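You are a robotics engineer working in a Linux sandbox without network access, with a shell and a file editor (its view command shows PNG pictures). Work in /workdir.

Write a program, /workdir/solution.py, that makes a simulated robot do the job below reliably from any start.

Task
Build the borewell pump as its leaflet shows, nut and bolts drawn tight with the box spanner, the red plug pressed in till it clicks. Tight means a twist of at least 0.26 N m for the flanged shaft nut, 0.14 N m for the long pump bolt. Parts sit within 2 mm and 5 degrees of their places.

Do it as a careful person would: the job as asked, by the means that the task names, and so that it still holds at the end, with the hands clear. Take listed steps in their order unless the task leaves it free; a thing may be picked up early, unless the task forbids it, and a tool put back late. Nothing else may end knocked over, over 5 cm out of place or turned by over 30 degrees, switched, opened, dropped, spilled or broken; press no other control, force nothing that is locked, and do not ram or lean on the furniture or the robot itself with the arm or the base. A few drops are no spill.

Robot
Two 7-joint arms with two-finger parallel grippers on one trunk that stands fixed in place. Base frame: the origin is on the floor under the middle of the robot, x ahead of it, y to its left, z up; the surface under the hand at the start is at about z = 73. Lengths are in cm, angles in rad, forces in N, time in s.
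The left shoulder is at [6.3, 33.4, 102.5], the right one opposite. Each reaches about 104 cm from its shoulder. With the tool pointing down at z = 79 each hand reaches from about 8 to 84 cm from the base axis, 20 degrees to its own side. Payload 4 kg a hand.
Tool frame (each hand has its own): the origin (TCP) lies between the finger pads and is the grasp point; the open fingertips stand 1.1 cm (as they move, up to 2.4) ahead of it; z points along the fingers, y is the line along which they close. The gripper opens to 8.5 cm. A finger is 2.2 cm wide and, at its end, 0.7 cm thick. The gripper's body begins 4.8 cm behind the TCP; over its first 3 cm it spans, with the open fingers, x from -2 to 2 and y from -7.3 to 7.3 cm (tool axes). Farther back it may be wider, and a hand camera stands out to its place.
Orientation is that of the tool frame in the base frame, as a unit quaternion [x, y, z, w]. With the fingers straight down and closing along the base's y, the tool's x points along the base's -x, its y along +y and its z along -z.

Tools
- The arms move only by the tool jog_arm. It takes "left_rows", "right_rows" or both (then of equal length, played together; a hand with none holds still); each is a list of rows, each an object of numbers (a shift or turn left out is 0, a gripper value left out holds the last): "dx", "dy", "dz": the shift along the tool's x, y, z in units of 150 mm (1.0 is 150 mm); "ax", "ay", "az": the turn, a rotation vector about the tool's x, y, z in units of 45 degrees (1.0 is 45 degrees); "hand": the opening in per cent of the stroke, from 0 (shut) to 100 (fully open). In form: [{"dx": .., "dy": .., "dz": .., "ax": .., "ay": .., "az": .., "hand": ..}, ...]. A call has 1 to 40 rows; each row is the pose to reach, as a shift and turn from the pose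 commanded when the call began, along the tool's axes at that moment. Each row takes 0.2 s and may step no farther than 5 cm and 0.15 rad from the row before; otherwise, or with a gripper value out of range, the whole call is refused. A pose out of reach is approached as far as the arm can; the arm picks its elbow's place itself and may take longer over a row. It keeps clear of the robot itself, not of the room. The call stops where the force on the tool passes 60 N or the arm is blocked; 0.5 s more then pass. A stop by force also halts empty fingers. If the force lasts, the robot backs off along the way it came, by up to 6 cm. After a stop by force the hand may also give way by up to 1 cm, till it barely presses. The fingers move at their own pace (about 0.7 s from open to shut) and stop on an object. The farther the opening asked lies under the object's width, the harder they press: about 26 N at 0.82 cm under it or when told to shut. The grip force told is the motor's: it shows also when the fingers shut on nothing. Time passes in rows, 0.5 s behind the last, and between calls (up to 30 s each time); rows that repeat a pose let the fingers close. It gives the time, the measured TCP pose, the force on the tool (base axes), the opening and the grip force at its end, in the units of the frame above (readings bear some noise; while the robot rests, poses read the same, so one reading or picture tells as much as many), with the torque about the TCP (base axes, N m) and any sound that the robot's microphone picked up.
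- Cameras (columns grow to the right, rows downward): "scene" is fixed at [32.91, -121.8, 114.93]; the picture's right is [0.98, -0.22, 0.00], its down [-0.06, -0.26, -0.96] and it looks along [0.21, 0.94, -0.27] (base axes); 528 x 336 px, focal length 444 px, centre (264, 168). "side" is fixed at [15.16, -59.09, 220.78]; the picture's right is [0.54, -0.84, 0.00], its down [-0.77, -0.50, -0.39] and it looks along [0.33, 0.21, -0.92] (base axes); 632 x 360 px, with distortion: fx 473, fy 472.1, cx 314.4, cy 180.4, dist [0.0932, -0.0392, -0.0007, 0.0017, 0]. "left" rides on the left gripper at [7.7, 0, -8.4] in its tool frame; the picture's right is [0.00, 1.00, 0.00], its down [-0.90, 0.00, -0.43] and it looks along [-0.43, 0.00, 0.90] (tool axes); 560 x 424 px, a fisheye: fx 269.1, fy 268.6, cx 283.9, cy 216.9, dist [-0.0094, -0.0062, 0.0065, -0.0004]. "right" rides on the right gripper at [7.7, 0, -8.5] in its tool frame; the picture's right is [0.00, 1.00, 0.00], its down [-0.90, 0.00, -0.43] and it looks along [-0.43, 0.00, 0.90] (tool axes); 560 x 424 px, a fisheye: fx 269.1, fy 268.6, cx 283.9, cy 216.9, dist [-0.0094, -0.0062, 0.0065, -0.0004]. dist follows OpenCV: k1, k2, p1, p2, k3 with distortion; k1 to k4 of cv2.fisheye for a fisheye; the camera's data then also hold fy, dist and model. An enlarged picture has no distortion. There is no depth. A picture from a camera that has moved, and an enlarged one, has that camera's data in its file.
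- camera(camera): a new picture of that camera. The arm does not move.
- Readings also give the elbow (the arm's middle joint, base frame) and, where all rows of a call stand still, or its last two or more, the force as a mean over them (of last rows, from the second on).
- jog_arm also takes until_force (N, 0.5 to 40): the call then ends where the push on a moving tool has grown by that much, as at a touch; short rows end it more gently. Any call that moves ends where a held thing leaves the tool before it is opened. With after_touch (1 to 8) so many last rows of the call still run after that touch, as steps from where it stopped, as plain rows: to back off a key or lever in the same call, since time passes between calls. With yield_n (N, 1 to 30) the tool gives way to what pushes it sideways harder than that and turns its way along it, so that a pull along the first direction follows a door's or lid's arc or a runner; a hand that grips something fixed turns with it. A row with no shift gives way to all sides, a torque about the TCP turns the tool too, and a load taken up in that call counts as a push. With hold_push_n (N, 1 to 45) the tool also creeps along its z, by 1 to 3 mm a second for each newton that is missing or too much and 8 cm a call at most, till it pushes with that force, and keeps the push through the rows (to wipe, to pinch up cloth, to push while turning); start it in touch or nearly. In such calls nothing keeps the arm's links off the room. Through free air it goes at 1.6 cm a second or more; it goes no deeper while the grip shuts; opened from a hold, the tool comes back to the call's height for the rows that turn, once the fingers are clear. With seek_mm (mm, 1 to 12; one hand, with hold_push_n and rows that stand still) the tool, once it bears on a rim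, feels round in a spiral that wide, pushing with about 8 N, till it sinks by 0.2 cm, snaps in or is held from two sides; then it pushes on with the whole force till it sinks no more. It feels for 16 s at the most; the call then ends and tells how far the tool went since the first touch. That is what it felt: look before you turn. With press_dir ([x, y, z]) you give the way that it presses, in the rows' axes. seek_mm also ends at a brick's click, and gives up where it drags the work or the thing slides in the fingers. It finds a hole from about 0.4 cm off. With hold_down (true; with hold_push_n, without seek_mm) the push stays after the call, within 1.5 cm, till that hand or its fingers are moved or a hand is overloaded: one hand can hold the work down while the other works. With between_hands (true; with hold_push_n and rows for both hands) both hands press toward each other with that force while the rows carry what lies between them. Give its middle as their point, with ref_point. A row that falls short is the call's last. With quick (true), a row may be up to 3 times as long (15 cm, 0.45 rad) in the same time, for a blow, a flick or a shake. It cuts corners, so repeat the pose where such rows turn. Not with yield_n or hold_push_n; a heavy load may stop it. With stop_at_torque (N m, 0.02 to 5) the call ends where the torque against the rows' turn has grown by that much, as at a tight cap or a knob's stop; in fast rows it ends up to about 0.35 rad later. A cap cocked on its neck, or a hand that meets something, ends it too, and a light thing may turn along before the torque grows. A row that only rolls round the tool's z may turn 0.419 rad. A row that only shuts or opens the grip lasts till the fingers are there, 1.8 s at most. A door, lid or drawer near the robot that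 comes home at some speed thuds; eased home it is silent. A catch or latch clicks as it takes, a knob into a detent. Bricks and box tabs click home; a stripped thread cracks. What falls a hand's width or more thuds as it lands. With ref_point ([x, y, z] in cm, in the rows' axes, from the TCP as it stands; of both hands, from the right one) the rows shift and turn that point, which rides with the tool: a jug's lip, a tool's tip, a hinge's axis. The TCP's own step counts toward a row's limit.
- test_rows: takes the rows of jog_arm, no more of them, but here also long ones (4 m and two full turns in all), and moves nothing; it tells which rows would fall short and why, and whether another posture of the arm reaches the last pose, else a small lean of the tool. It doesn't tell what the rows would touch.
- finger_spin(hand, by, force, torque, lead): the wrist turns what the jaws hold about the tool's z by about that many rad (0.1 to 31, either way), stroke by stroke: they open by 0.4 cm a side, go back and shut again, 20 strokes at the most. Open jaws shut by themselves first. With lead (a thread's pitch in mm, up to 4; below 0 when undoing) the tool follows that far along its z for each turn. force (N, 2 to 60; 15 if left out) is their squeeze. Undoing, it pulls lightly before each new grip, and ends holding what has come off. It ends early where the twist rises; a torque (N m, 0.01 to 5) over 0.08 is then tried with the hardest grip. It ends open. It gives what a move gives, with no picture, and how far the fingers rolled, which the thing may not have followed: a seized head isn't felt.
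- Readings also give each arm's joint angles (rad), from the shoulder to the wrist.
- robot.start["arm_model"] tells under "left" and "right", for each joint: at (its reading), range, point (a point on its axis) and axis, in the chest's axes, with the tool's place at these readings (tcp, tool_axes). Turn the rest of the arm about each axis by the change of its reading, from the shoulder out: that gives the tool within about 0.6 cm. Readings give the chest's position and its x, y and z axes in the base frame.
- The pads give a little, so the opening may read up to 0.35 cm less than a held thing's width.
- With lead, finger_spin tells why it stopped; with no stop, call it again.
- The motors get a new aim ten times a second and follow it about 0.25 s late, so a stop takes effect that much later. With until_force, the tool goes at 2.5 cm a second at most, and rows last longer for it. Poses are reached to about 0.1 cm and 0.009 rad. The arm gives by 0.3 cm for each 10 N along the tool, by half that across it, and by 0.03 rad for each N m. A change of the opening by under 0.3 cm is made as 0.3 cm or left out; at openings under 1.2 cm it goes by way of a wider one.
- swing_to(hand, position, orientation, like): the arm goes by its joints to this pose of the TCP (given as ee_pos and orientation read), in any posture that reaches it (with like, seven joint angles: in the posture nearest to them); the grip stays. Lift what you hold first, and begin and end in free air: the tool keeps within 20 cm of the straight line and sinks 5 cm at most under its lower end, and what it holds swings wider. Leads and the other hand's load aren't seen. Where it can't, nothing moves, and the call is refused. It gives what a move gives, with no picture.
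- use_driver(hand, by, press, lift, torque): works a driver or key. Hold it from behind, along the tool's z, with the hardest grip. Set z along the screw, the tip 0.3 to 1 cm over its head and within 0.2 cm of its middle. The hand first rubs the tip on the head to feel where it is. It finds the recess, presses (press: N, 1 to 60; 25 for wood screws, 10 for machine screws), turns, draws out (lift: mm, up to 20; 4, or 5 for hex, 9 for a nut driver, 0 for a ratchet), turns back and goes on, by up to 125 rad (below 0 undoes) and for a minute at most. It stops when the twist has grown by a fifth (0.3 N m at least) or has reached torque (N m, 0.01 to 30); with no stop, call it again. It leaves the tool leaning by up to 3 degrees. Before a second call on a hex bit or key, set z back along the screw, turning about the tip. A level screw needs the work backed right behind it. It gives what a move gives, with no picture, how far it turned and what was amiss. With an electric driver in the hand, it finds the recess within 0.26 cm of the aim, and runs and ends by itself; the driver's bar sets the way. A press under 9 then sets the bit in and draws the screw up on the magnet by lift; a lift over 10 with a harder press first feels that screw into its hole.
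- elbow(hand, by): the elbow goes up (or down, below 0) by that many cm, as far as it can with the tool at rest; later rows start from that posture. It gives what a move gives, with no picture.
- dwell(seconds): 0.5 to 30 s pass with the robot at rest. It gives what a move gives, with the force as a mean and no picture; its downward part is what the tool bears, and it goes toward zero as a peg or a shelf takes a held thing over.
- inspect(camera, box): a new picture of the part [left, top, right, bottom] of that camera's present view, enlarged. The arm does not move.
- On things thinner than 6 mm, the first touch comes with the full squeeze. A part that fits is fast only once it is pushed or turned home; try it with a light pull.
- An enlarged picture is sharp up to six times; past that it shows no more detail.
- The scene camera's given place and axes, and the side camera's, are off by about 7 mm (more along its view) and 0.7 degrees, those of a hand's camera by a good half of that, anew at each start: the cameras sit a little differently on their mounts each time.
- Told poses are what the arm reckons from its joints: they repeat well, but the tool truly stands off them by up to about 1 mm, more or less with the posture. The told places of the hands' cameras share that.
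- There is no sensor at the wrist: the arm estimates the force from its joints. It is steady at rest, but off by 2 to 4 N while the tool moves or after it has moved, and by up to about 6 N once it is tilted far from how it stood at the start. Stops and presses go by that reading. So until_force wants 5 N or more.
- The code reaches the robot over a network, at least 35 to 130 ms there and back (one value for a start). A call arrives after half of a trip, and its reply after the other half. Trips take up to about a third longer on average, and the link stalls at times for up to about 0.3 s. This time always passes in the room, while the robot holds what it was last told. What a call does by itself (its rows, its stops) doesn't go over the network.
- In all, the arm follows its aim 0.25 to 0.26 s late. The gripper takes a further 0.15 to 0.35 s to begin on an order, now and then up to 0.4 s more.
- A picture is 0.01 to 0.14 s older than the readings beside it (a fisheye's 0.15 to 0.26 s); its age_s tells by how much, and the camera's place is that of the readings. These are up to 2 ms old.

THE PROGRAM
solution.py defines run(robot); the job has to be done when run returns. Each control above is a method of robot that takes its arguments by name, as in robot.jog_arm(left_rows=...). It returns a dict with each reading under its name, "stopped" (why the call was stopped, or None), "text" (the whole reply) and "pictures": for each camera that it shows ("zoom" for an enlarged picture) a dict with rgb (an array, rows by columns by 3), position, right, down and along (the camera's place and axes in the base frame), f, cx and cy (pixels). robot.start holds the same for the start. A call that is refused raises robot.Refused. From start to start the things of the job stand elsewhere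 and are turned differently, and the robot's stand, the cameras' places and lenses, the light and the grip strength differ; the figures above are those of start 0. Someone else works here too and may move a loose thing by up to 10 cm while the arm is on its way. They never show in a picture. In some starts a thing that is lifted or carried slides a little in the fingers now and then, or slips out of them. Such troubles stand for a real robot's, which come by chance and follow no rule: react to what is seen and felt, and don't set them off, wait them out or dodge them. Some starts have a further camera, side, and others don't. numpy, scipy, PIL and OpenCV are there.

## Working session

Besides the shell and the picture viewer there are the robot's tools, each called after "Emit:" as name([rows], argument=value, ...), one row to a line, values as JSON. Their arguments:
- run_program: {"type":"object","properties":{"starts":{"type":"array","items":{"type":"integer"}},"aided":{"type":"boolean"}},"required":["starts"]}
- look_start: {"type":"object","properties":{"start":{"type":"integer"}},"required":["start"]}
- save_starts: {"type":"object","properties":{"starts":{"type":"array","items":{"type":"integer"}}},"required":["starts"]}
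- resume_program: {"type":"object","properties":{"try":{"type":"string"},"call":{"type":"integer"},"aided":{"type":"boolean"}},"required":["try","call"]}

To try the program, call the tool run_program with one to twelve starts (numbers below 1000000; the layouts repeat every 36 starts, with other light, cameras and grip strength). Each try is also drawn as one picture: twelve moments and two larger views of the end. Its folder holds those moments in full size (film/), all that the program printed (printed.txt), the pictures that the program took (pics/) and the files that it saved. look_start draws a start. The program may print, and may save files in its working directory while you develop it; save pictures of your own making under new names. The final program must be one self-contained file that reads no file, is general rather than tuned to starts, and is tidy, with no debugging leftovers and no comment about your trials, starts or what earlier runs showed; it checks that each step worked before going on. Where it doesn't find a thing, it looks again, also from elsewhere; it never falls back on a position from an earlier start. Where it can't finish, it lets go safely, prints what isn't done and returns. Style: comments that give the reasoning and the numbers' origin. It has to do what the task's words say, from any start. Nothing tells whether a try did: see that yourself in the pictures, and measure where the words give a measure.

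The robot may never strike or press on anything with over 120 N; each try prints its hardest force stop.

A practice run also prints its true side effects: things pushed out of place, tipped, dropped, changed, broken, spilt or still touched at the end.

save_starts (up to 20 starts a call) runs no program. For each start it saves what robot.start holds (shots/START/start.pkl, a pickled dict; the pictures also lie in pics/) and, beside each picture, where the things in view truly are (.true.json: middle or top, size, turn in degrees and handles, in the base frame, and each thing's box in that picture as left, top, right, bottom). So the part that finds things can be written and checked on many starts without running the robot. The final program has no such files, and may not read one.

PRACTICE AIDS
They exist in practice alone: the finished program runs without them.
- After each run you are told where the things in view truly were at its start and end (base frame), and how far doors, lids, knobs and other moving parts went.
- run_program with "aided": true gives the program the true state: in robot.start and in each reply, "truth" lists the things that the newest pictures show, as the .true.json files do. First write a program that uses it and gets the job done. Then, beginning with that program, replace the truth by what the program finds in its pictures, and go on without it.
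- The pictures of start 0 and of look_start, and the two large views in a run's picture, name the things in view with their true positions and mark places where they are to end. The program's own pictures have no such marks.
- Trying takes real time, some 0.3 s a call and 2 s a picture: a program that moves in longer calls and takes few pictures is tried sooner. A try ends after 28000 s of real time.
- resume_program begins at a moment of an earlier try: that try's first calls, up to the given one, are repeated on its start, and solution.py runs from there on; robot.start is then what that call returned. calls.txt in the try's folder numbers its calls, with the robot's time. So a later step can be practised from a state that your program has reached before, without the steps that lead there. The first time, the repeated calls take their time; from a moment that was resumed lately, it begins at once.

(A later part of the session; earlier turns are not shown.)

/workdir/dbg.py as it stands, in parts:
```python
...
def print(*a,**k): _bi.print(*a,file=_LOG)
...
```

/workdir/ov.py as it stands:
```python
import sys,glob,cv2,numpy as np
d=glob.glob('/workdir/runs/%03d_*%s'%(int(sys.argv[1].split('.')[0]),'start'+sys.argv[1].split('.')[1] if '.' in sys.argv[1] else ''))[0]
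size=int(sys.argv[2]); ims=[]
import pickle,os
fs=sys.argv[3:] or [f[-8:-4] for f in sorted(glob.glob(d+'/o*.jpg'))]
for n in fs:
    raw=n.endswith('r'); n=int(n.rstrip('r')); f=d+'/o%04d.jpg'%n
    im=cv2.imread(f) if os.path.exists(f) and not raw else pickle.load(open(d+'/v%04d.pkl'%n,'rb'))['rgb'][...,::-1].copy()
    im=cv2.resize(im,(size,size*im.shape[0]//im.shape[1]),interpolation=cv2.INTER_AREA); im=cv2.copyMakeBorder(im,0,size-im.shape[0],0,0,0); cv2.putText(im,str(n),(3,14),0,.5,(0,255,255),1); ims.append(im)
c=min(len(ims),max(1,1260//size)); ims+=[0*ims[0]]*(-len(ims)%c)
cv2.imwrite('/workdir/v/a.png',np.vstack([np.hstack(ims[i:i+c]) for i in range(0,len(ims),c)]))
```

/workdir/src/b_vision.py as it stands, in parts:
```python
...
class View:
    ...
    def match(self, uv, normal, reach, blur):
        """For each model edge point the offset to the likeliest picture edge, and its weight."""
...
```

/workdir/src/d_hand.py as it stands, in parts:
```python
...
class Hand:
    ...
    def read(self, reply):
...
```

View /workdir/runs/080_start131/film.png

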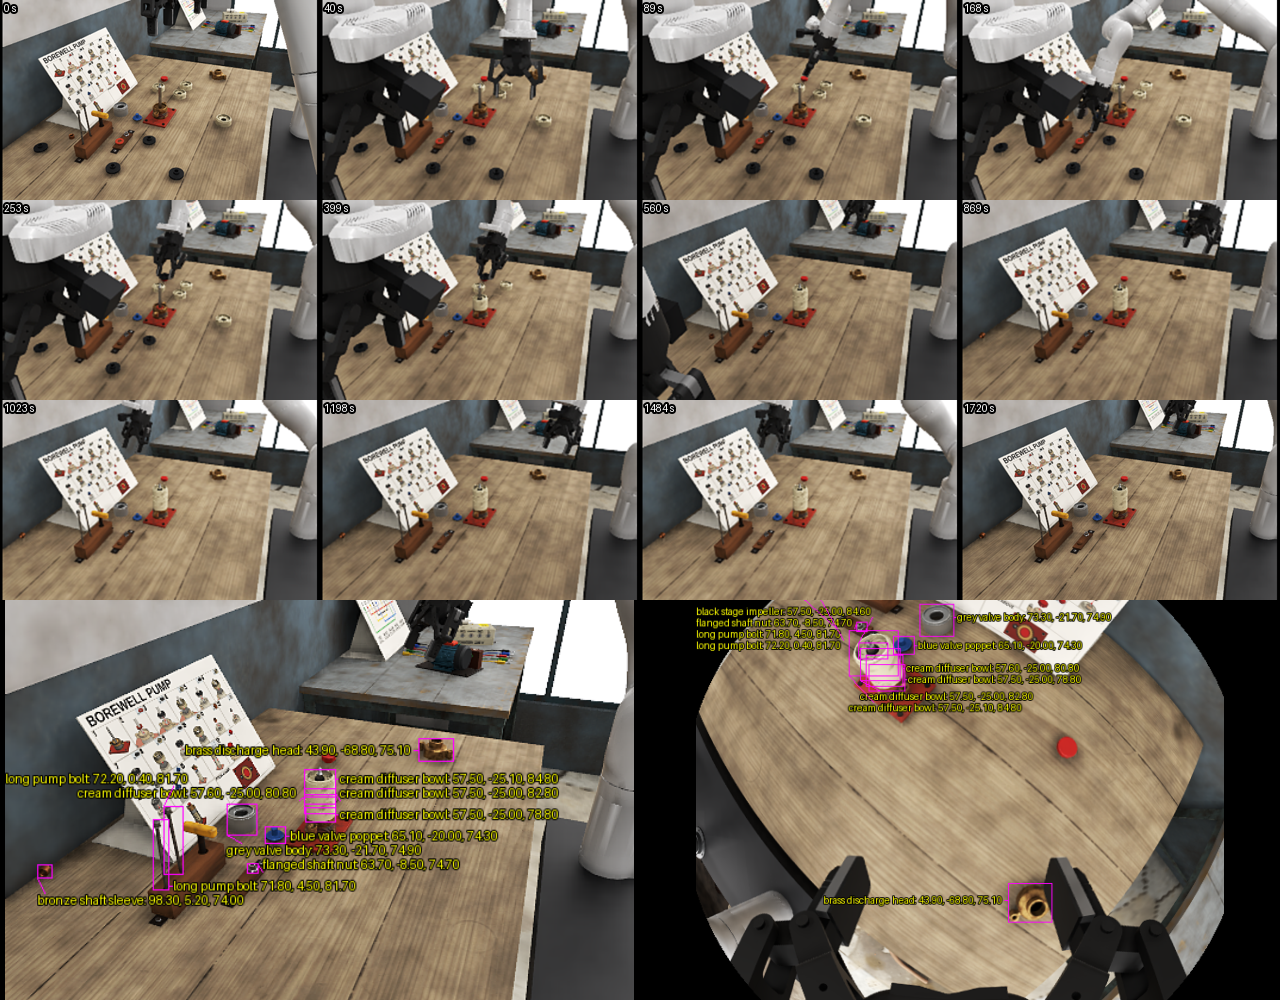

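```bash
cd /workdir && cat src/i_finder.py src/g_room.py; grep -h "left the tool" runs/080_start129/log.txt | cut -c1-250
```

```text
# ---------------------------------------------------------------- finding the parts

SEEN = 0.4  # Fits that score less than this are not trusted: true ones reach 0.55 to 0.8.
SURE = 0.6  # A part that scores less may lie otherwise than was thought.
# Where the camera goes for a round of pictures, as bearing (degrees) and distance from the shoulder.
STATIONS = ((0, 48), (22, 66), (45, 45), (-10, 32), (-38, 52), (-20, 68), (3, 68))
# The parts as they are sought: those that are hardest to mistake come first.
ON_TABLE = [VALVE, *[BOWL] * 4, HEAD, *[IMPELLER] * 4, POPPET, PLUG, SLEEVE]
ON_PERCHES = [SPANNER, BOLT, BOLT, WASHER, NUT]


def guesses_at(thing, tilt, table):
    """The poses that a thing may have near its place, if it rests at this tilt."""
    kind = thing.kind
    if tilt % 180:
        turns = np.arange(0, 360, max(6, 400 / min(tilt, 180 - tilt)))
    else:
        turns = np.arange(0, max(kind.period / DEG, 1), 10)
    # The head rolls till one of its lugs is on the table; the nut lies on a flat.
    rolls = {(HEAD, 90): (-32, -16, 0, 16, 32, 90), (HEAD, 124): (-30, 0, 30), (NUT, 116): (30,)}.get(
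        (kind, tilt), (0, 30) if kind is NUT and tilt % 180 else (0,))
    place = np.r_[thing.middle[:2], thing.pose.p[2] if thing.perched and not tilt else table]
    return [kind.resting(place, about_z(turn * DEG) @ spin([0, tilt * DEG, 0]) @ about_z(roll * DEG))
            for turn in turns for roll in rolls]


def attitude(views, thing, table):
    """The best fit to two pictures among all the ways in which a thing can lie."""
    kind, shape, fits = thing.kind, thing.kind.shape, []
    spread = leeway([0.3, 0.3, 0.02], [3, 3, 4])
    # The nut and the washer may also hang askew on a peg. If nothing matches well, it may lean on something.
    likely = (0, 20, *(40, 60) * (kind in ON_PERCHES), *kind.rests)
    leaning = [tilt for tilt in (40, 60, 115, 140, 160) if tilt < max(kind.rests) and tilt not in likely]
    for tilt in (*likely, *leaning):
        if tilt in leaning and max(fit.score for _, fit in fits) > 0.5:
            break
        found = sorted((slide(views[0], shape, pose, 2.5, spread) for pose in guesses_at(thing, tilt, table)),
                       key=lambda pair: -pair[0])
        tried = []
        for _, pose in found:
            if len(tried) < 4 and all(np.linalg.norm(pose.beyond(other)[3:]) > 25 * DEG for other in tried):
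                tried.append(pose)
                pose = refine(views[:1], shape, pose, spread, 0.15).pose
                # How far along the first line of sight it lies shows in the second picture.
                along = leeway([0.02, 0.02, 0.5], 0, swing_onto(UP, unit(views[0].cam.p - pose.p)))
                depths = [pose.nudged(along[:, 2] * k) for k in range(-2, 5)]
                pose = locate(views[1], shape, depths, 0.15, along, 1).pose
                pose = refine(views, shape, pose, leeway(0.2, 5), 0.12).pose
                a, b = (refine([view], shape, pose, leeway(0.04, 0.5)) for view in views)
                # What shows in only one picture is not there; nor what shows only along one line, as on a seam.
                score = min((a.score + b.score) / 2, 2 * a.score, 2 * b.score, 0.85 * (a.least + b.least))
                # Of two fits that match as well, the one that explains more edges is the true one.
                edges = sum(len(view.edge_points(shape, pose)[0]) for view in views)
                fits.append(((score - 0.3) * edges, Fit(pose, score)))
    print('   study', kind.name, ' '.join('%.0f:%.2f:%.0f' % (fit.pose.tilt / DEG, fit.score, m) for m, fit in sorted(fits, key=lambda pair: -pair[0])[:5]))  # DBG
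    return max(fits, key=lambda pair: pair[0])[1]


class Finder:
    """Keeps track of the things on the table, with the camera of the right arm. That arm does
    the work: only it reaches over the pump with the fingers down."""

    def __init__(self, robot):
        self.robot, self.room = robot, Room()
        self.hand, self.left = Picker(robot, 'right', self.room), Picker(robot, 'left', self.room)
        self.wanted = ON_TABLE + ON_PERCHES
        self.base = self.rack = None
        self.tours = 0

    def tour(self):
        """A round of pictures; each round is taken from places a little off those of the last."""
        turn, rise = ((0, 0), (7, 3), (-7, 0))[self.tours % 3]
        self.tours += 1
        views = []
        for bearing, distance in STATIONS:
            self.hand.travel(self.hand.station((bearing + turn) * DEG, distance - rise, 35 + rise), STROKE)
            views.append(self.hand.look())
        return views

    def set_up(self):
        """Finds what is fixed to the table, sets the camera by the base, and finds the parts."""
        views = self.tour()
        survey = Survey(views, self.room)
        self.room.things = [survey.fixture(kind) for kind in (BASE, LEAFLET)]
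        self.base = calibrate(self.hand, self.room.things[0].pose)
        self.room.table = self.base.p[2]
        for view in views:
            view.cam = view.told @ self.hand.fix
        survey = Survey(views, self.room)
        self.room.edge = survey.edge
        self.room.things = [Thing(BASE, self.base), survey.fixture(LEAFLET)]
        for thing in self.room.things:
            survey.claim(thing)
        rack = survey.fixture(RACK)
        handles = survey.sightings(SPANNER, lift=0.4, least=0.1)
        survey.claim(rack)
        tray = survey.fixture(TRAY)
        washers = survey.sightings(WASHER, lift=1.5)
        if not handles or not washers:
            raise Trouble('the spanner or the washer is nowhere to be seen')
        # Rack and tray look alike from both ends; the spanner and the washer tell which is which.
        for thing, mark, end in ((rack, handles[0], -1), (tray, washers[0], 1)):
            if thing.pose.inv()(mark.p)[1] * end < 0:
                thing.pose = thing.pose @ Pose([0, 0, 0], about_z(math.pi))
        self.rack = rack.pose
        perches = [(SPANNER, handles[0]), (WASHER, washers[0]), (NUT, tray.pose @ Pose([0, -2.5, 1.2])),
                   *[(BOLT, rack.pose @ hole) for hole in BOLT_HOLES]]
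        self.room.things += [rack, tray] + [Thing(SCREW, thing.pose @ Pose([0, end * (thing.kind.bulk[1] + 1.1), 0]))
                                            for thing in (rack, tray) for end in (-1, 1)]
        self.room.things += [Thing(kind, pose, loose=True, perched=True) for kind, pose in perches]
        self.take_stock(survey)

    def take_stock(self, survey, refuted=()):
        """Finds the parts that lie on the table, bar at places where a close look has found none."""
        self.room.things = [thing for thing in self.room.things if thing.perched or not thing.loose]
        for kinds in (ON_TABLE, ON_PERCHES):
            # What stood in the rack or on the tray may have fallen onto these, so it is sought there too.
            bare = (RACK, TRAY) if kinds is ON_PERCHES else ()
            survey.claim_only(thing for thing in self.room.things if thing.kind not in bare)
            for search, kind in itertools.product((survey.standing, survey.fallen), dict.fromkeys(kinds)):
                missing = self.wanted.count(kind) - len(self.spare(kind))
                wrong = [thing.middle[:2] for thing in refuted if thing.kind is kind]
                if not missing:
                    continue
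                found = [Thing(kind, pose, loose=True) for pose in search(kind, missing + len(wrong))]
                found = [thing for thing in found if all(math.dist(thing.middle[:2], p) > 1.5 for p in wrong)]
                for thing in found[:missing]:
                    self.room.things.append(thing)
                    survey.claim(thing)
        print('   stock', [(t.kind.name[:4] + '~' * int(t.tipped), *t.middle[:2].round(1)) for t in self.room.things if t.loose and not t.perched])  # DBG

    def spare(self, kind):
        return [thing for thing in self.room.things if thing.kind is kind and thing.loose]

    def examine(self, thing):
        """Measures an upright thing from close by, and gives the score of the fit."""
        kind, pose = thing.kind, thing.pose
        yaw = 8 if kind.period else 0
        if kind is BOLT:  # It leans in its hole.
            view = self.hand.look([pose([0, 0, 8]), pose([0, 0, kind.face])], 1.6)
            spread = leeway([0.15, 0.15, 0.1], [2, 2, yaw], pivot=2 * UP)
        else:
            view = self.hand.look(pose([0, 0, kind.face]), max(kind.bulk[:2]) + kind.radius + 1.5)
            spread = leeway([0.3, 0.3, 0.1], [kind is SPANNER, kind is SPANNER, yaw])
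        view.screen = RACK.shape, self.rack
        fit = locate(view, kind.shape, kind.turnings(pose, 30), 1.4, spread, 7)
        if fit.score > SEEN:  # One picture tells depth poorly, but the height that it stands at is known.
            ray = fit.pose([0, 0, kind.face]) - view.cam.p
            thing.pose = fit.pose.moved(ray * (pose.p[2] - fit.pose.p[2]) / ray[2])
        return fit.score

    def two_views(self, thing, point, earlier=()):
        kind, views = thing.kind, []
        size = PIVOT if kind in LONG else max(kind.height / 2, kind.radius + kind.bulk[1])
        for pose in self.hand.vantages(thing, point, 16 + size, earlier):
            self.hand.travel(pose, STROKE)
            views.append(self.hand.look(point, size + 2.5))
        return views

    def study(self, thing):
        """Finds how a thing lies, from two sides; False if it is not there."""
        kind, table = thing.kind, self.room.table
        views = self.two_views(thing, thing.pose(PIVOT * UP) if kind in LONG else thing.middle)
        fit = trace(views, thing, self.room) if kind in LONG else attitude(views, thing, table)
        if kind not in LONG and 0.27 < fit.score < SEEN:  # In doubt, that place is looked at from two more sides.
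            maybe = Thing(kind, fit.pose)
            fit = max(fit, attitude(self.two_views(thing, maybe.middle, views), maybe, table), key=lambda f: f.score)
        middle = fit.pose([0, 0, kind.height / 2])
        twins = (twin for twin in self.room.things if twin.kind is kind and twin is not thing)
        if fit.score < (0.43 if kind in LONG else 0.35) or any(math.dist(middle, twin.middle) < 1.5 for twin in twins):
            return False
        if min(map(self.room.inside, Thing(kind, fit.pose).hull)) < 1:  # What shows beyond the table's edge is no part.
            return False
        if fit.pose.tilt < 6 * DEG and kind is not BOLT:  # So slight a tilt is the fit's own error.
            fit.pose = fit.pose.turned(swing_onto(fit.pose.R[:, 2], UP), middle)
        # Heights are the least sure of all; so what is near its perch, the table or the tray's top rests on that.
        thing.perched &= abs(fit.pose.p[2] - thing.pose.p[2]) < 0.5 and fit.pose.tilt < 30 * DEG
        low = fit.pose(kind.points)[:, 2].min() - table
        if thing.perched:
            sink = fit.pose.p[2] - thing.pose.p[2]
        else:
            sink = low if low < 0.25 else min(low - TRAY.face, 0)
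        thing.pose = fit.pose.moved(-sink * UP)
        return True


# ---------------------------------------------------------------- keeping clear of things

def skin(low, high, gap):
    """Points on the faces of a box."""
    ticks = [np.linspace(a, b, int((b - a) / gap) + 2) for a, b in zip(low, high)]
    grid = np.stack(np.meshgrid(*ticks), -1).reshape(-1, 3)
    return grid[((grid == low) | (grid == high)).any(1)]


def hand_skin(opening):
    """Points on the hand, in the tool frame: finger, links and palm, then cameras and wrist."""
    h, tip = opening / 2, fingertip(opening)
    crank = 0.58 - math.asin((h - 0.56) / 5.715)  # The outer link runs from the finger's heel to a crank.
    link = np.linspace((0, h + 2.57, tip - 5.3), (0, 3.06 + 3.17 * math.cos(crank), -9 + 3.17 * math.sin(crank)), 6)
    half = np.vstack([skin((-1.1, h, tip - 0.7), (1.1, h + 0.7, tip), 0.4),
                      skin((-1.1, h, tip - 3.8), (1.1, h + 1.3, tip - 0.7), 0.6),
                      skin((-1.4, h, tip - 5.5), (1.4, h + 3.2, tip - 3.8), 0.8),
                      *[skin(joint - (1.1, 1.8, 0.8), joint + (1.1, 0.8, 0.8), 1.2) for joint in link],
                      skin((-2, 0, -10), (2, 4.3, -4.8), 1.0), skin((-6, 0, -12.5), (-3.5, 2.5, -7.8), 1.3),
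                      skin((3.5, 0, -12.8), (10.5, 1.9, -7.6), 1.3), skin((3.5, 0, -17.5), (8.7, 5.2, -12.8), 1.3)])
    wrist = [outline((0, 0, 4.8)) - z * UP for z in np.arange(9.5, WRIST + 5, 1.3)]
    return np.vstack([half, half * [1, -1, 1], *wrist])


def grasp_skin(width):
    """Points on the hand both as it comes down round a thing of this width and as it holds it."""
    return np.vstack([hand_skin(width + GAPE), hand_skin(width)])


GAPE = 1.6  # The jaws come down this much wider than the thing.
FIST = hand_skin(0)
RUN_UP = 0.5  # A push begins this far from the part.


def pushes(kind):
    """Tool poses from which the shut fingertips push a part, standing at the origin, along x.
    They keep a flat side ahead and may lean over the part; the straightest come first."""
    pads = FIST[:, 2] > fingertip(0) - 3.7
    leans = itertools.product((0, -12, 15, -25, 30, -38, 40, -48, 48, 55),
                              (0, -10, 10, -20, 20, -33, 33, -45, 45, -52, 52))
    for fore, side in sorted(leans, key=np.linalg.norm):
        for quarter in range(4):
            R = spin([0, fore * DEG, 0]) @ spin([side * DEG, 0, 0]) @ hand_axes(quarter * 90 * DEG, 0)
            pose = Pose([0, 0, 0.3 - (FIST @ R[2]).min()], R)  # The hand stays 3 mm over the table.
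            pose = pose.moved(-pose([0, 0, (1.0 - pose.p[2]) / R[2, 2]]) * [1, 1, 0])  # Centred 1 cm up.
            x, y, z = pose(FIST).T
            if pads[z.argmin()]:
                touch = x[pads & (z < kind.height + 0.3)].max() + kind.radius  # The part's middle as it is pushed.
                if (np.hypot(x - touch - RUN_UP / 2, y) > kind.radius + RUN_UP)[~pads & (z < kind.height + 0.3)].all():
                    yield pose.moved([-touch - RUN_UP, 0, 0])


class Room:
    """The things on the table. All of them stand on it, so a map of heights tells what is free."""
    CORNER, CELLS = np.array([-10.0, -130.0]), (1100, 750)

    def __init__(self):
        self.table = 73.0  # As told; the base's measured place replaces it.
        self.edge = None  # The outline of the table top, as far as it was seen.
        self.things = []
        self.dropped = set()  # Kinds of which a part has fallen, and so may lie any way up.

    def inside(self, point):
        """How far a place lies within the table top."""
        return cv2.pointPolygonTest(self.edge, (float(point[0]), float(point[1])), True)

    def heights(self, margin, floor=0.0, but=None, brush=0.0):
        """The map, with each thing grown by a margin and nothing lower than `floor` over the table.
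        Tall things are grown wider still: they may lean by 2 degrees. The bolts in the rack are
        made thinner by `brush`: one that is brushed merely tips in its hole."""
        tops = np.full(self.CELLS, self.table + floor, np.float32)
        blocks = []
        for thing in (thing for thing in self.things if thing is not but):
            for pose, bulk in thing.blocks:
                sway = 0.035 * max(bulk[3] * pose.R[2, 2] - 5, 0)
                foot = outline(bulk, margin + sway - brush * (thing.kind is BOLT and thing.perched))
                blocks.append(pose(np.vstack([foot - margin * UP, foot + (bulk[3] + margin) * UP])))
        for corners in sorted(blocks, key=lambda corners: corners[:, 2].max()):
            if corners[:, 2].max() > self.table + floor:
                blank(tops, (corners[:, :2] - self.CORNER) / GRAIN, corners[:, 2].max())
        return tops

    def clearance(self, tops, points):
        """How high each point is over the map."""
        cells = np.clip(np.rint((points[..., :2] - self.CORNER) / GRAIN), 0, np.array(self.CELLS[::-1]) - 1).astype(int)
        return points[..., 2] - tops[cells[..., 1], cells[..., 0]]

    def shortfall(self, tops, points):
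        """By how much the points have to rise to clear the map."""
        return -self.clearance(tops, points).min()
  #403 t970 jog_arm {} | stopped in row 5 (right hand): the held thing left the tool; the commanded pose is now the measured one F [0.3, -1.2, 0.6] T [0.0, 0.2, 0.03] w 4.92
```

```bash
cd /workdir && cat src/f_survey.py; sed -n 1,200p src/c_shapes.py | grep -nE "SLEEVE|PLUG|class Kind|waists|rests|def " 
```

```text
# ---------------------------------------------------------------- finding things by their colour

GRAIN = 0.2  # cm per cell of the maps.
PIVOT = 8.5  # A fallen bolt is sought by its middle and the spanner by its handle: both lie this far up.


def blank(image, points, value=0):
    """Fills the hull of these pixels."""
    cv2.fillConvexPoly(image, cv2.convexHull(np.int32(np.rint(points))), value)


def mean_over(image, mask):
    return cv2.filter2D(image, -1, mask / mask.sum())


def cover(view, sticks, places, axes, slack):
    """For many poses at once, the share of a thing's sticks that stand out in their colour from
    what lies to both sides of them. `slack` is the cm by which a pose may miss."""
    log = np.log(view.smooth(max(1.0, round(slack * view.scale(places[0]) / 2))))
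    shares = []
    for a, b, radius, weights in sticks:
        hue = log @ weights
        steps = 2 * round(math.dist(a, b) / (0.8 + 3 * slack) + 0.5)
        points = places[:, None] + (axes @ np.linspace(a, b, 2 * steps + 1)[1::2].T).swapaxes(1, 2)
        uv = view.project(points)
        across = view.project(points + unit(np.cross((axes @ np.subtract(b, a))[:, None], points - view.cam.p))) - uv
        flanks = [np.subtract(*(map_coordinates(hue, (uv + side * off * across).T[::-1], order=1, mode='nearest')
                                for off in (0.6 * radius, radius + 0.15 + slack))) for side in (-1, 1)]
        shares.append(np.clip(np.minimum(*flanks), -0.3, 0.8).mean(0) / 0.8)
    return np.average(shares, axis=0, weights=[math.dist(a, b) + 1 for a, b, _, _ in sticks])


def trace(views, thing, room):
    """The pose of a long thing that may lie or lean any way. Its edges drown in highlights and
    shadows, so a swarm of poses is bred toward those that cover its colours best."""
    kind, sticks, dice, pivot = thing.kind, LONG[thing.kind], np.random.default_rng(0), PIVOT * UP
    spine, tops = np.vstack([np.linspace(a, b, 8) for a, b, _, _ in sticks]) - pivot, room.heights(0, 0, thing)
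    places, axes = np.tile(thing.pose(pivot), (20000, 1)), np.tile(thing.pose.R, (20000, 1, 1))
    if kind is SPANNER:
        axes[1000:] = Rotation.random(19000, dice).as_matrix()
    for size in (2.5, *np.geomspace(1.0, 0.02, 16)):
        jump = size * dice.uniform(0, 1, (len(places), 1)) ** 0.5
        places = places + jump * dice.normal(size=places.shape)
        axes = spin(jump / 8 * dice.normal(size=places.shape)) @ axes
        # Some try it swung round the spanner's handle, which shows best; for a bolt that includes end for end.
        axes[::3] = axes[::3] @ spin(dice.integers(24, size=(len(axes[::3]), 1)) * [15 * DEG, 0, 0])
        places[:, 2] += np.maximum(room.table + 0.25 - places[:, 2] - (axes[:, 2] @ spine.T).min(1), 0)
        scores = np.mean([cover(view, sticks, places - axes @ pivot, axes, min(size / 2, 0.4)) for view in views], 0)
        # It neither floats nor, unless it stands in its hole, passes through anything.
        gaps = room.clearance(tops, places[:, None] + spine @ axes.swapaxes(1, 2))
        scores -= 0.08 * np.clip(gaps.min(1) - 1 - size, 0, 4)
        scores -= 0.3 * np.clip(-gaps - size, 0, 1).mean(1) * (np.abs(axes[:, 2, 2]) < 0.97)
        best = np.argsort(-scores)[:60].repeat(30)
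        places, axes = places[best], axes[best]
    pose = Pose(places[0] - axes[0] @ pivot, axes[0])
    for start in (0.4, 0.2) if kind is SPANNER else ():  # From so near, the spanner's edges do help.
        pose = refine(views, kind.shape, pose, leeway(0.6, 5), start).pose
    # Nearly flat, it does lie flat; and the spanner can stand only upright.
    for rest, within in ((kind.rests[0] * DEG, 2 * DEG), (0, 12 * DEG * (kind is SPANNER))):
        if abs(pose.tilt - rest) < within:
            axis = unit(pose.R[:, 2] * [1, 1, 0]) * math.sin(rest) + UP * math.cos(rest)
            pose = pose.turned(swing_onto(pose.R[:, 2], axis), pose(pivot))
    return Fit(pose, scores.max())


class Survey:
    """Maps of the table from a round of pictures, out to the reach of the arm."""

    def __init__(self, views, room):
        self.views, self.room, self.table = views, room, room.table
        self.cells = np.dstack(np.meshgrid(np.arange(15, 97, GRAIN), np.arange(-95, 40, GRAIN), 0.0))
        self.open = [np.ones(view.rgb.shape[:2], np.float32) for view in views]  # Pixels not yet explained.
        self.tints = []
        for view in views:
            log = np.log(view.smooth(0.6))
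            tint = np.dstack([log[..., 0] - log[..., 1], log[..., 2] - log[..., 1], log[..., 1]])
            uv, weight = self.lookup(view, self.table)
            under = cv2.remap(tint, uv, None, cv2.INTER_LINEAR)
            self.tints.append(tint - np.median(under[weight > 0.1], axis=0))  # Most of it is bare table.
        # How unlike the table each pixel is: wood varies far more in brightness than in hue.
        self.odd = [np.linalg.norm(tint / np.float32([0.03, 0.04, 0.3]), axis=2) for tint in self.tints]
        # Things are sought only on the table top: within the hull of the widest stretch of wood.
        wood = np.uint8(self.mosaic([np.float32(odd < 3) for odd in self.odd], self.table) > 0.6)
        stretches, _ = cv2.findContours(cv2.erode(wood, None, iterations=4), cv2.RETR_EXTERNAL, cv2.CHAIN_APPROX_NONE)
        hull = cv2.convexHull(max(stretches, key=cv2.contourArea))
        self.top = cv2.erode(cv2.fillConvexPoly(0 * wood, hull, 1), None, iterations=7)
        self.free = self.top.copy()
        self.edge = np.float32(hull * GRAIN + self.cells[0, 0, :2])

    def lookup(self, view, z):
        """The pixel of each cell at height z, and how well the view shows it."""
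        places = self.cells[2::5, 2::5] + z * UP
        flat = places.reshape(-1, 3)
        weight = view.shows(flat) * np.clip(1 - np.hypot(*(flat - view.cam.p)[:, :2].T) / 42, 0, 1) ** 2
        return [cv2.resize(np.float32(a), self.cells.shape[1::-1])
                for a in (view.project(places), cv2.erode(weight.reshape(places.shape[:2]), None))]

    def mosaic(self, images, z):
        total, weights = 0, 1e-4
        for view, image, unhidden in zip(self.views, images, self.open):
            uv, weight = self.lookup(view, z)
            weight *= cv2.remap(unhidden, uv, None, cv2.INTER_LINEAR)
            total, weights = total + weight * cv2.remap(image, uv, None, cv2.INTER_LINEAR), weights + weight
        return total / weights

    def likeness(self, colour, z):
        """Per cell, the share of the pictures in which it has this colour rather than the table's."""
        spread = np.float32(np.abs(colour) * 0.15 + [0.035, 0.035, 0.22])
        owns = [np.linalg.norm((tint - np.float32(colour)) / spread, axis=2) for tint in self.tints]
        return self.mosaic([np.clip((odd - own) / 1.5, 0, 1) * np.clip(3.2 - own, 0, 1)
                            for odd, own in zip(self.odd, owns)], z)

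    def claim(self, thing):
        """Marks a thing as explained: nothing else is sought where it stands, nor in its pixels."""
        for pose, bulk in thing.blocks:
            foot = pose(outline(bulk, 0.3))
            foot = np.vstack(np.linspace(foot, np.roll(foot, 1, axis=0), 8))  # The lens bends long sides.
            corners = np.vstack([foot, foot + (bulk[3] + 0.2) * pose.R[:, 2]])
            blank(self.free, (corners - self.cells[0, 0])[:, :2] / GRAIN)
            for view, unhidden in zip(self.views, self.open):
                blank(unhidden, view.project(corners))

    def claim_only(self, things):
        self.free, self.open = self.top.copy(), [np.ones_like(unhidden) for unhidden in self.open]
        for thing in things:
            self.claim(thing)

    def peaks(self, score, bulk, turn, count, least, lift=0.0):
        """The poses of a bulk, turned by up to so many degrees, at which `score` is highest.
        That takes a patch of places in the bulk's frame and gives a map."""
        half = int((math.hypot(*bulk[:2]) + bulk[2] + 2.5) / GRAIN)
        patch = np.dstack(np.meshgrid(*[np.arange(-half, half + 1) * GRAIN] * 2, 0.0))
        yaws = np.arange(-45, turn - 45, 4 if bulk[1] else 180) * DEG
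        scores = [score(patch @ about_z(yaw)) for yaw in yaws]
        best, found = np.max(scores, axis=0), []
        while len(found) < count and best.max() > least:
            cell = np.unravel_index(best.argmax(), best.shape)
            yaw = yaws[np.argmax([score[cell] for score in scores])]
            found.append(Pose(self.cells[cell] + (self.table + lift) * UP, about_z(yaw)))
            found[-1].score = best.max()  # DBG
            best[outside(found[-1].inv()(self.cells), bulk) < bulk[2] + 1] = -1
        return found

    def sightings(self, kind, count=1, lift=0.0, least=0.2, bulk=None):
        """The best places where the kind's colour fills its outline (or that of another bulk)
        and bare wood surrounds it."""
        bulk, face = (bulk, bulk[3]) if bulk else (kind.bulk, kind.face)
        like = self.likeness(kind.colour, self.table + lift + face) * self.free
        odd = self.mosaic([np.clip(odd - 2.5, 0, 1) for odd in self.odd], self.table) * self.free
        around = like + (0 if kind in (NUT, SPANNER) else 0.5) * odd  # These two may lie on the tray.

        def score(patch):
            out = outside(patch, bulk)
            band = (out > 0.7) & (out < 2.2)
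            if kind is LEAFLET:  # Only its foot is sought; the rest of the board rises behind that.
                band &= patch[..., 0] < bulk[0]
            return mean_over(like, out <= 0) - mean_over(around, band)

        return self.peaks(score, bulk, 90 if kind is LEAFLET else 180, count, least, lift)

    def rods(self, count):
        """Lines as long as a bolt that are bluer than what lies to either side of them."""
        blues = [np.clip(tint[..., 1] - tint[..., 0], -0.05, 0.2) / 0.2 for tint in self.tints]
        hue = self.mosaic(blues, self.table + 1)

        def score(patch):
            line, *sides = (mean_over(hue, outside(patch - [x, 0, 0], (0.3, 8, 0)) <= 0) for x in (0, -1, 1))
            return (line - np.maximum(*sides)) * self.top

        return self.peaks(score, (0, 8, 0.3), 180, count, 0.1)

    def standing(self, kind, count):
        return [] if kind in LONG else self.sightings(kind, count)

    def fallen(self, kind, count):
        """Rough poses of things of this kind that lie on their sides."""
        flat = about_z(math.pi / 2) @ spin([0, kind.rests[0] * DEG, 0])
        if kind not in LONG:
            lump = (0, 0, math.sqrt(kind.radius * kind.height / 2), kind.radius)
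            return [kind.resting(pose.p, pose.R @ flat) for pose in self.sightings(kind, count, least=0.05, bulk=lump)]
        # A long one may lean on something, so the nearest pictures have to bear it out.
        fits, handle = [], (0, 0, 1.2, 1.2)
        for pose in self.rods(count + 2) if kind is BOLT else self.sightings(kind, count, least=0.05, bulk=handle):
            nearest = sorted(self.views, key=lambda view: np.linalg.norm(view.cam.p - pose.p))[:3]
            fits.append(trace(nearest, Thing(kind, Pose(pose.p + UP, pose.R @ flat) @ Pose(-PIVOT * UP)), self.room))
            print('   rough', kind.name, '%.2f %.2f' % (pose.score, fits[-1].score), pose.p, fits[-1].pose([0, 0, kind.height / 2]), '%.0f' % (fits[-1].pose.tilt / DEG))  # DBG
        return [fit.pose for fit in sorted(fits, key=lambda fit: -fit.score) if fit.score > 0.1]

    def fixture(self, kind):
        """A big thing that stays put: found by its colour, then set right by its edges."""
        for pose in self.sightings(kind):
            fits = [refine(self.views, kind.shape, pose @ Pose([0, y, 0]), leeway([1, 1, 0], [0, 0, 4]), 0.6)
                    for y in (-0.8, 0, 0.8)]
            best = max(fits, key=lambda fit: fit.score).pose
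            return Thing(kind, refine(self.views, kind.shape, best, leeway([1, 1, 0], [0, 0, 4]), 0.3).pose)
        raise Trouble(f'the {kind.name} is nowhere to be seen')
12:def spigot(z):
17:def base_shape():
34:def head_shape():
42:def tube_shape():
46:def nut_shape():
54:def bolt_shape():
66:def rack_shape():
73:def leaflet_shape():
80:def outline(bulk, grown=0.0):
87:def outside(points, bulk):
98:    def __init__(self, kind, pose, loose=False, perched=False):
102:    def middle(self):
106:    def tipped(self):
110:    def hull(self):
116:    def blocks(self):
120:class Kind:
127:    rests: the tilts in degrees at which it can come to rest after a fall.
128:    waists: heights and widths across which it can be taken when it lies so.
131:    def __init__(self, name, shape, bulk, colour, face, period=0, grip=(0, 0), rests=(), waists=(), more=()):
135:        self.rests, self.waists = rests, waists
139:    def turnings(self, pose, most):
146:    def resting(self, place, R):
147:        """Its pose when it rests, turned by R, with its middle over a place."""
175:SLEEVE = Kind('sleeve', Shape().turned([(0.72, 0), (0.945, 0), (0.945, 1.2), (0.748, 1.2), (0.668, 1.1)]),
188:PLUG = Kind('plug', Shape().turned([(0, 0), (1.25, 0), (1.25, 0.65), (1.8, 0.65), (1.8, 1.6), (1.65, 1.75), (0, 1.75)]),
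194:BORED = (IMPELLER, BOWL, SLEEVE, VALVE, HEAD)  # These have a bore that takes a bolt's tip.
```

```bash
cd /workdir && python3 ov.py 80.131 420 270 274 294 298 302 319; sed -n 96,196p src/c_shapes.py
```

```text
    begun, misses = False, 0

    def __init__(self, kind, pose, loose=False, perched=False):
        self.kind, self.pose, self.loose, self.perched = kind, pose, loose, perched

    @property
    def middle(self):
        return self.pose([0, 0, self.kind.height / 2])

    @property
    def tipped(self):
        return self.pose.tilt > 35 * DEG

    @property
    def hull(self):
        """Points round its bulk, at heights no more than 2 cm apart."""
        foot = outline(self.kind.bulk)
        return self.pose(np.vstack(np.linspace(foot, foot + self.kind.height * UP, int(self.kind.height / 2) + 2)))

    @property
    def blocks(self):
        return [(self.pose @ Pose([*at, 0]), bulk) for at, bulk in self.kind.blocks]


class Kind:
    """One sort of thing.
    bulk: the room that it takes, a box of half sizes x and y grown by a radius, and its height.
    colour: log(red / green), log(blue / green) and log(green), each less the table's; taken so,
    they stay the same in any light. `face` is the height at which most of that colour shows.
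    period: the turn in degrees after which it looks the same (0 if it is round).
    grip: the width across which the fingers take it, and the height that their tips keep.
    rests: the tilts in degrees at which it can come to rest after a fall.
    waists: heights and widths across which it can be taken when it lies so.
    more: further bulks that rise from it, each with its place."""

    def __init__(self, name, shape, bulk, colour, face, period=0, grip=(0, 0), rests=(), waists=(), more=()):
        self.name, self.shape, self.bulk, self.colour, self.face = name, shape, bulk, colour, face
        self.period, self.radius, self.height = period * DEG, bulk[2], bulk[3]
        self.width, self.floor = grip
        self.rests, self.waists = rests, waists
        self.blocks = [((0, 0), bulk), *more]
        self.points = np.vstack([shape.pts, *shape.lumps])

    def turnings(self, pose, most):
        """The pose turned about its axis by up to `most` degrees either way, in steps of some
        1 mm at its corners: a fit draws edges in from no farther."""
        step = 2 if self.bulk[1] else 10
        count = int(most / step) if self.period else 0
        return [pose @ Pose([0, 0, 0], about_z(k * step * DEG)) for k in range(-count, count + 1)]

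    def resting(self, place, R):
        """Its pose when it rests, turned by R, with its middle over a place."""
        return Pose(place - np.r_[R[:2, 2] * self.height / 2, (self.points @ R[2]).min()], R)


BROWN, STEEL = (0.24, -0.08, -0.55), (-0.13, 0.2, 0.0)
BASE = Kind('base', base_shape(), (4.6, 6.6, 0, 0.55), (0.51, 0.04, -0.75), 0.55, 180,
            more=[((0, 0), (0, LUG, 0.9, 4.1)), ((0, 0), (0, 0, 2.9, 4.95)), ((0, 0), (0, 0, 0.64, STUD))])
# Rack and tray are screwed down by a bracket at each end; the tray has pegs for the washer and the nut.
RACK = Kind('rack', rack_shape(), (2.2, 8, 0, 4.4), BROWN, 3.5, 180, more=[((0, 0), (1.1, 10, 0, 0.3))])
TRAY = Kind('tray', Shape(0.25).block((-1.57, -4.5, 0), (1.57, 4.5, 0.6)), (1.57, 4.5, 0, 0.55), BROWN, 0.6, 180,
            more=[((0, 0), (1.1, 6.5, 0, 0.3)), ((0, 2.5), (0, 0, 0.9, 1.5)), ((0, -2.5), (0, 0, 0.5, 1.2))])
SCREW = Kind('screw', Shape(), (0, 0, 0.5, 0.65), STEEL, 0.65)
LEAFLET = Kind('leaflet', leaflet_shape(), (1.5, 21.3, 0, 2.6), (-0.14, 0.17, 0.5), 2.6, 90,
               more=[((8 + z * 0.29, 0), (10 - z * 0.29, 21.3, 0, z + 2)) for z in range(0, 26, 2)])
# In the hand the spanner is measured by its tube alone: its rounded handle would spoil the fit.
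TUBE = tube_shape().screen((-3.3, -0.9, 7.7), (3.3, 0.9, 9.6))
HOLSTER = Shape(0.06).ring(0.93, 4.0, out=(-1, 1))  # The mouth of the hole that it stands in.
SPANNER = Kind('spanner', tube_shape().lump((0, 0, 8.7), (3.2, 0.775, 0.89), 0.35),
               (3.2, 0.8, 0, 9.6), (0.08, -0.68, 0.2), 8.9, 180, (1.6, 6.8), [90.4],
               [(5.4, 1.18), (4.2, 1.18), (0.9, 1.67)])
WASHER = Kind('washer', Shape().turned([(0.69, 0), (1.5, 0), (1.5, 0.4), (0.756, 0.4, 0), (0.69, 0.32)]),
              (0, 0, 1.5, 0.4), (0.62, 0, -0.45), 0.4, 0, (3.0, -0.6), [90], [(0.2, 3.0)])
IMPELLER = Kind('impeller',
                Shape().turned([(0.6, 0, 0), (1.3, 0), (1.3, 0.5), (2.25, 0.5), (2.25, 1.2), (0.9, 1.2),
                                (0.9, 2.0), (0.6, 2.0, 0)]).hexagon(1.16, 2.0, out=(-1, 1)),
                (0, 0, 2.25, 2.0), (-0.14, 0.22, -0.85), 1.0, 60, (4.5, 0.12), [90, 180], [(0.85, 4.5)])
BOWL = Kind('bowl', Shape().turned(SOCKET + spigot(2.0)).turned([(1, 1.49), (2.11, 1.49), (2.11, 1.6), (1, 1.6)]),
            (0, 0, 2.9, 2.45), (-0.09, 0.055, 0.28), 1.5, 0, (5.8, 0.25), [90, 180], [(1.0, 5.8)])
SLEEVE = Kind('sleeve', Shape().turned([(0.72, 0), (0.945, 0), (0.945, 1.2), (0.748, 1.2), (0.668, 1.1)]),
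              (0, 0, 0.945, 1.2), BROWN, 0.7, 0, (1.89, 0.12), [90], [(0.6, 1.89)])
NUT = Kind('nut', nut_shape(), (0, 0, 0.95, 1.0), STEEL, 0.3, 60, (1.0, 0.33), [116, 180], [(0.06, 1.9)])
VALVE = Kind('valve body', Shape().turned(SOCKET + spigot(3.4) + [(2.4, 3.3, 0), (1.48, 3.3), (1.35, 3.17),
                                                                  (1.35, 2.8), (2.4, 2.8, 0)]),
             (0, 0, 2.9, 3.85), STEEL, 2.4, 0, (5.8, 0.9), [90, 180], [(1.7, 5.8)])
POPPET = Kind('poppet',
              Shape().turned([(0, 0), (1.135, 0), (1.29, 0.15), (1.29, 0.6), (1.9, 0.6), (1.9, 0.8), (1.805, 0.8),
                              (1.805, 0.94), (1.65, 1.1), (0.64, 1.1), (0.64, 2.48), (0.54, 2.6), (0, 2.6)]),
              (0, 0, 1.9, 2.6), (-0.54, 0.69, -0.57), 1.0, 0, (1.28, 1.25), [127, 180], [(0.7, 3.8)])
HEAD = Kind('head', head_shape(), (0, 1.85, 2.9, 4.2), (0.12, -0.2, -0.35), 1.8, 180, (3.28, 2.75),
            [90, 124, 180], [(1.2, 5.8), (3.9, 3.28)])
EYE = Shape(0.04).turned(HEAD_LUG)
PLUG = Kind('plug', Shape().turned([(0, 0), (1.25, 0), (1.25, 0.65), (1.8, 0.65), (1.8, 1.6), (1.65, 1.75), (0, 1.75)]),
            (0, 0, 1.8, 1.75), (0.88, 0.16, -0.55), 1.3, 0, (3.6, 0.25), [50, 90, 180], [(1.1, 3.6)])
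BOLT = Kind('bolt', bolt_shape(), (0, 0, 0.64, 16.6), STEEL, 16.6, 60, (1.28, SHANK - 0.75), [88.7],
            [(z, 0.56) for z in (13.7, 10, 6.5)])
BOLT_HOLES = [Pose([0, y, 0.4]) for y in (1.7, 6.2)]  # Where the bolts stand in the rack.
BOLT_HOLE = Shape(0.03).ring(0.38, 4.0, out=(-1, 1))
BORED = (IMPELLER, BOWL, SLEEVE, VALVE, HEAD)  # These have a bore that takes a bolt's tip.
# The long things as sticks: both ends, the radius, and weights for log red, green and blue that
# make its colour come out about 1 over that of the wood.
```

View /workdir/v/a.png

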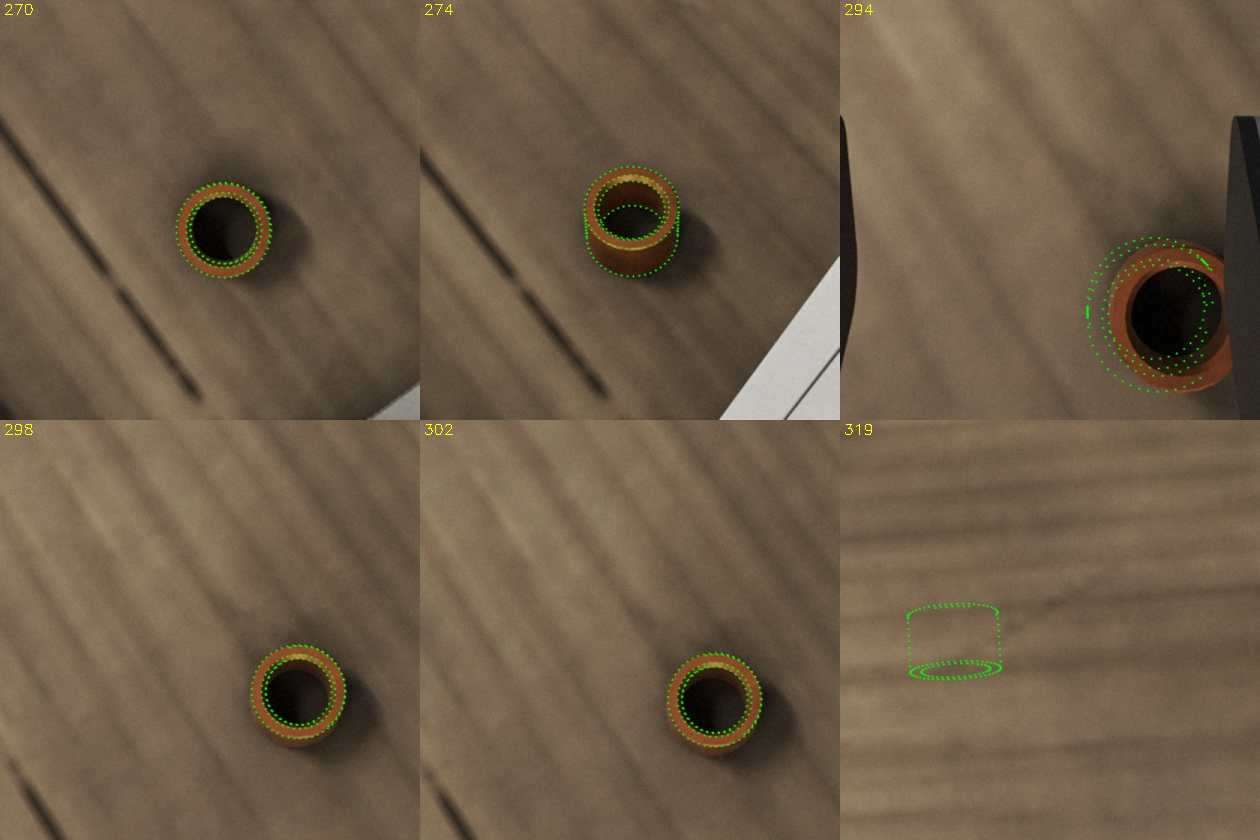

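```bash
cd /workdir && python3 - <<'E'
import glob,re
rests={'sleeve':[0,90,180],'washer':[0,90,180],'impeller':[0,90,180],'bowl':[0,90,180],'nut':[0,116,180],'valve body':[0,90,180],'poppet':[0,127,180],'head':[0,90,124,180],'plug':[0,50,90,180]}
n=0;tot=0
for f in sorted(glob.glob('runs/0[5-8]*/log.txt')):
    L=open(f).read().split('\n')
    for i,l in enumerate(L):
        m=re.match(r'   study ([a-z ]+?) ((?:-?\d+:-?[\d.]+:-?\d+ ?)+)$',l)
        if not m: continue
        k=m[1]; c=[tuple(map(float,x.split(':'))) for x in m[2].split()]
        if c[0][1]<0.35: continue
        tot+=1
        if min(abs(c[0][0]-r) for r in rests[k])>=6:
            nxt=[x for x in L[i+1:i+9] if re.search('SLIP|missed|AGAIN|==|held',x)]
            print(f[5:-8],k,m[2],'|',L[i+1][L[i+1].find('mid'):][:44],'|',nxt[0][:50] if nxt else '')
print(tot)
E
```

```text
051_start5 nut 22:0.56:168 21:0.45:97 177:0.29:-7 178:0.29:-7 6:0.26:-25 | mid [63.87 -9.79 74.39] low 0.52 |   #264 held NUT 0.67 d [-0.    0.06  0.01  0.49 -0
053_start5 nut 22:0.52:141 19:0.39:59 179:0.30:-1 179:0.29:-6 115:0.26:-22 | mid [63.86 -9.75 74.39] low 0.58 |   #462 held NUT 0.67 d [-0.01 -0.01 -0.04 -0.58  0Traceback (most recent call last):
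  File "<stdin>", line 12, in <module>
KeyError: 'bolt'
```

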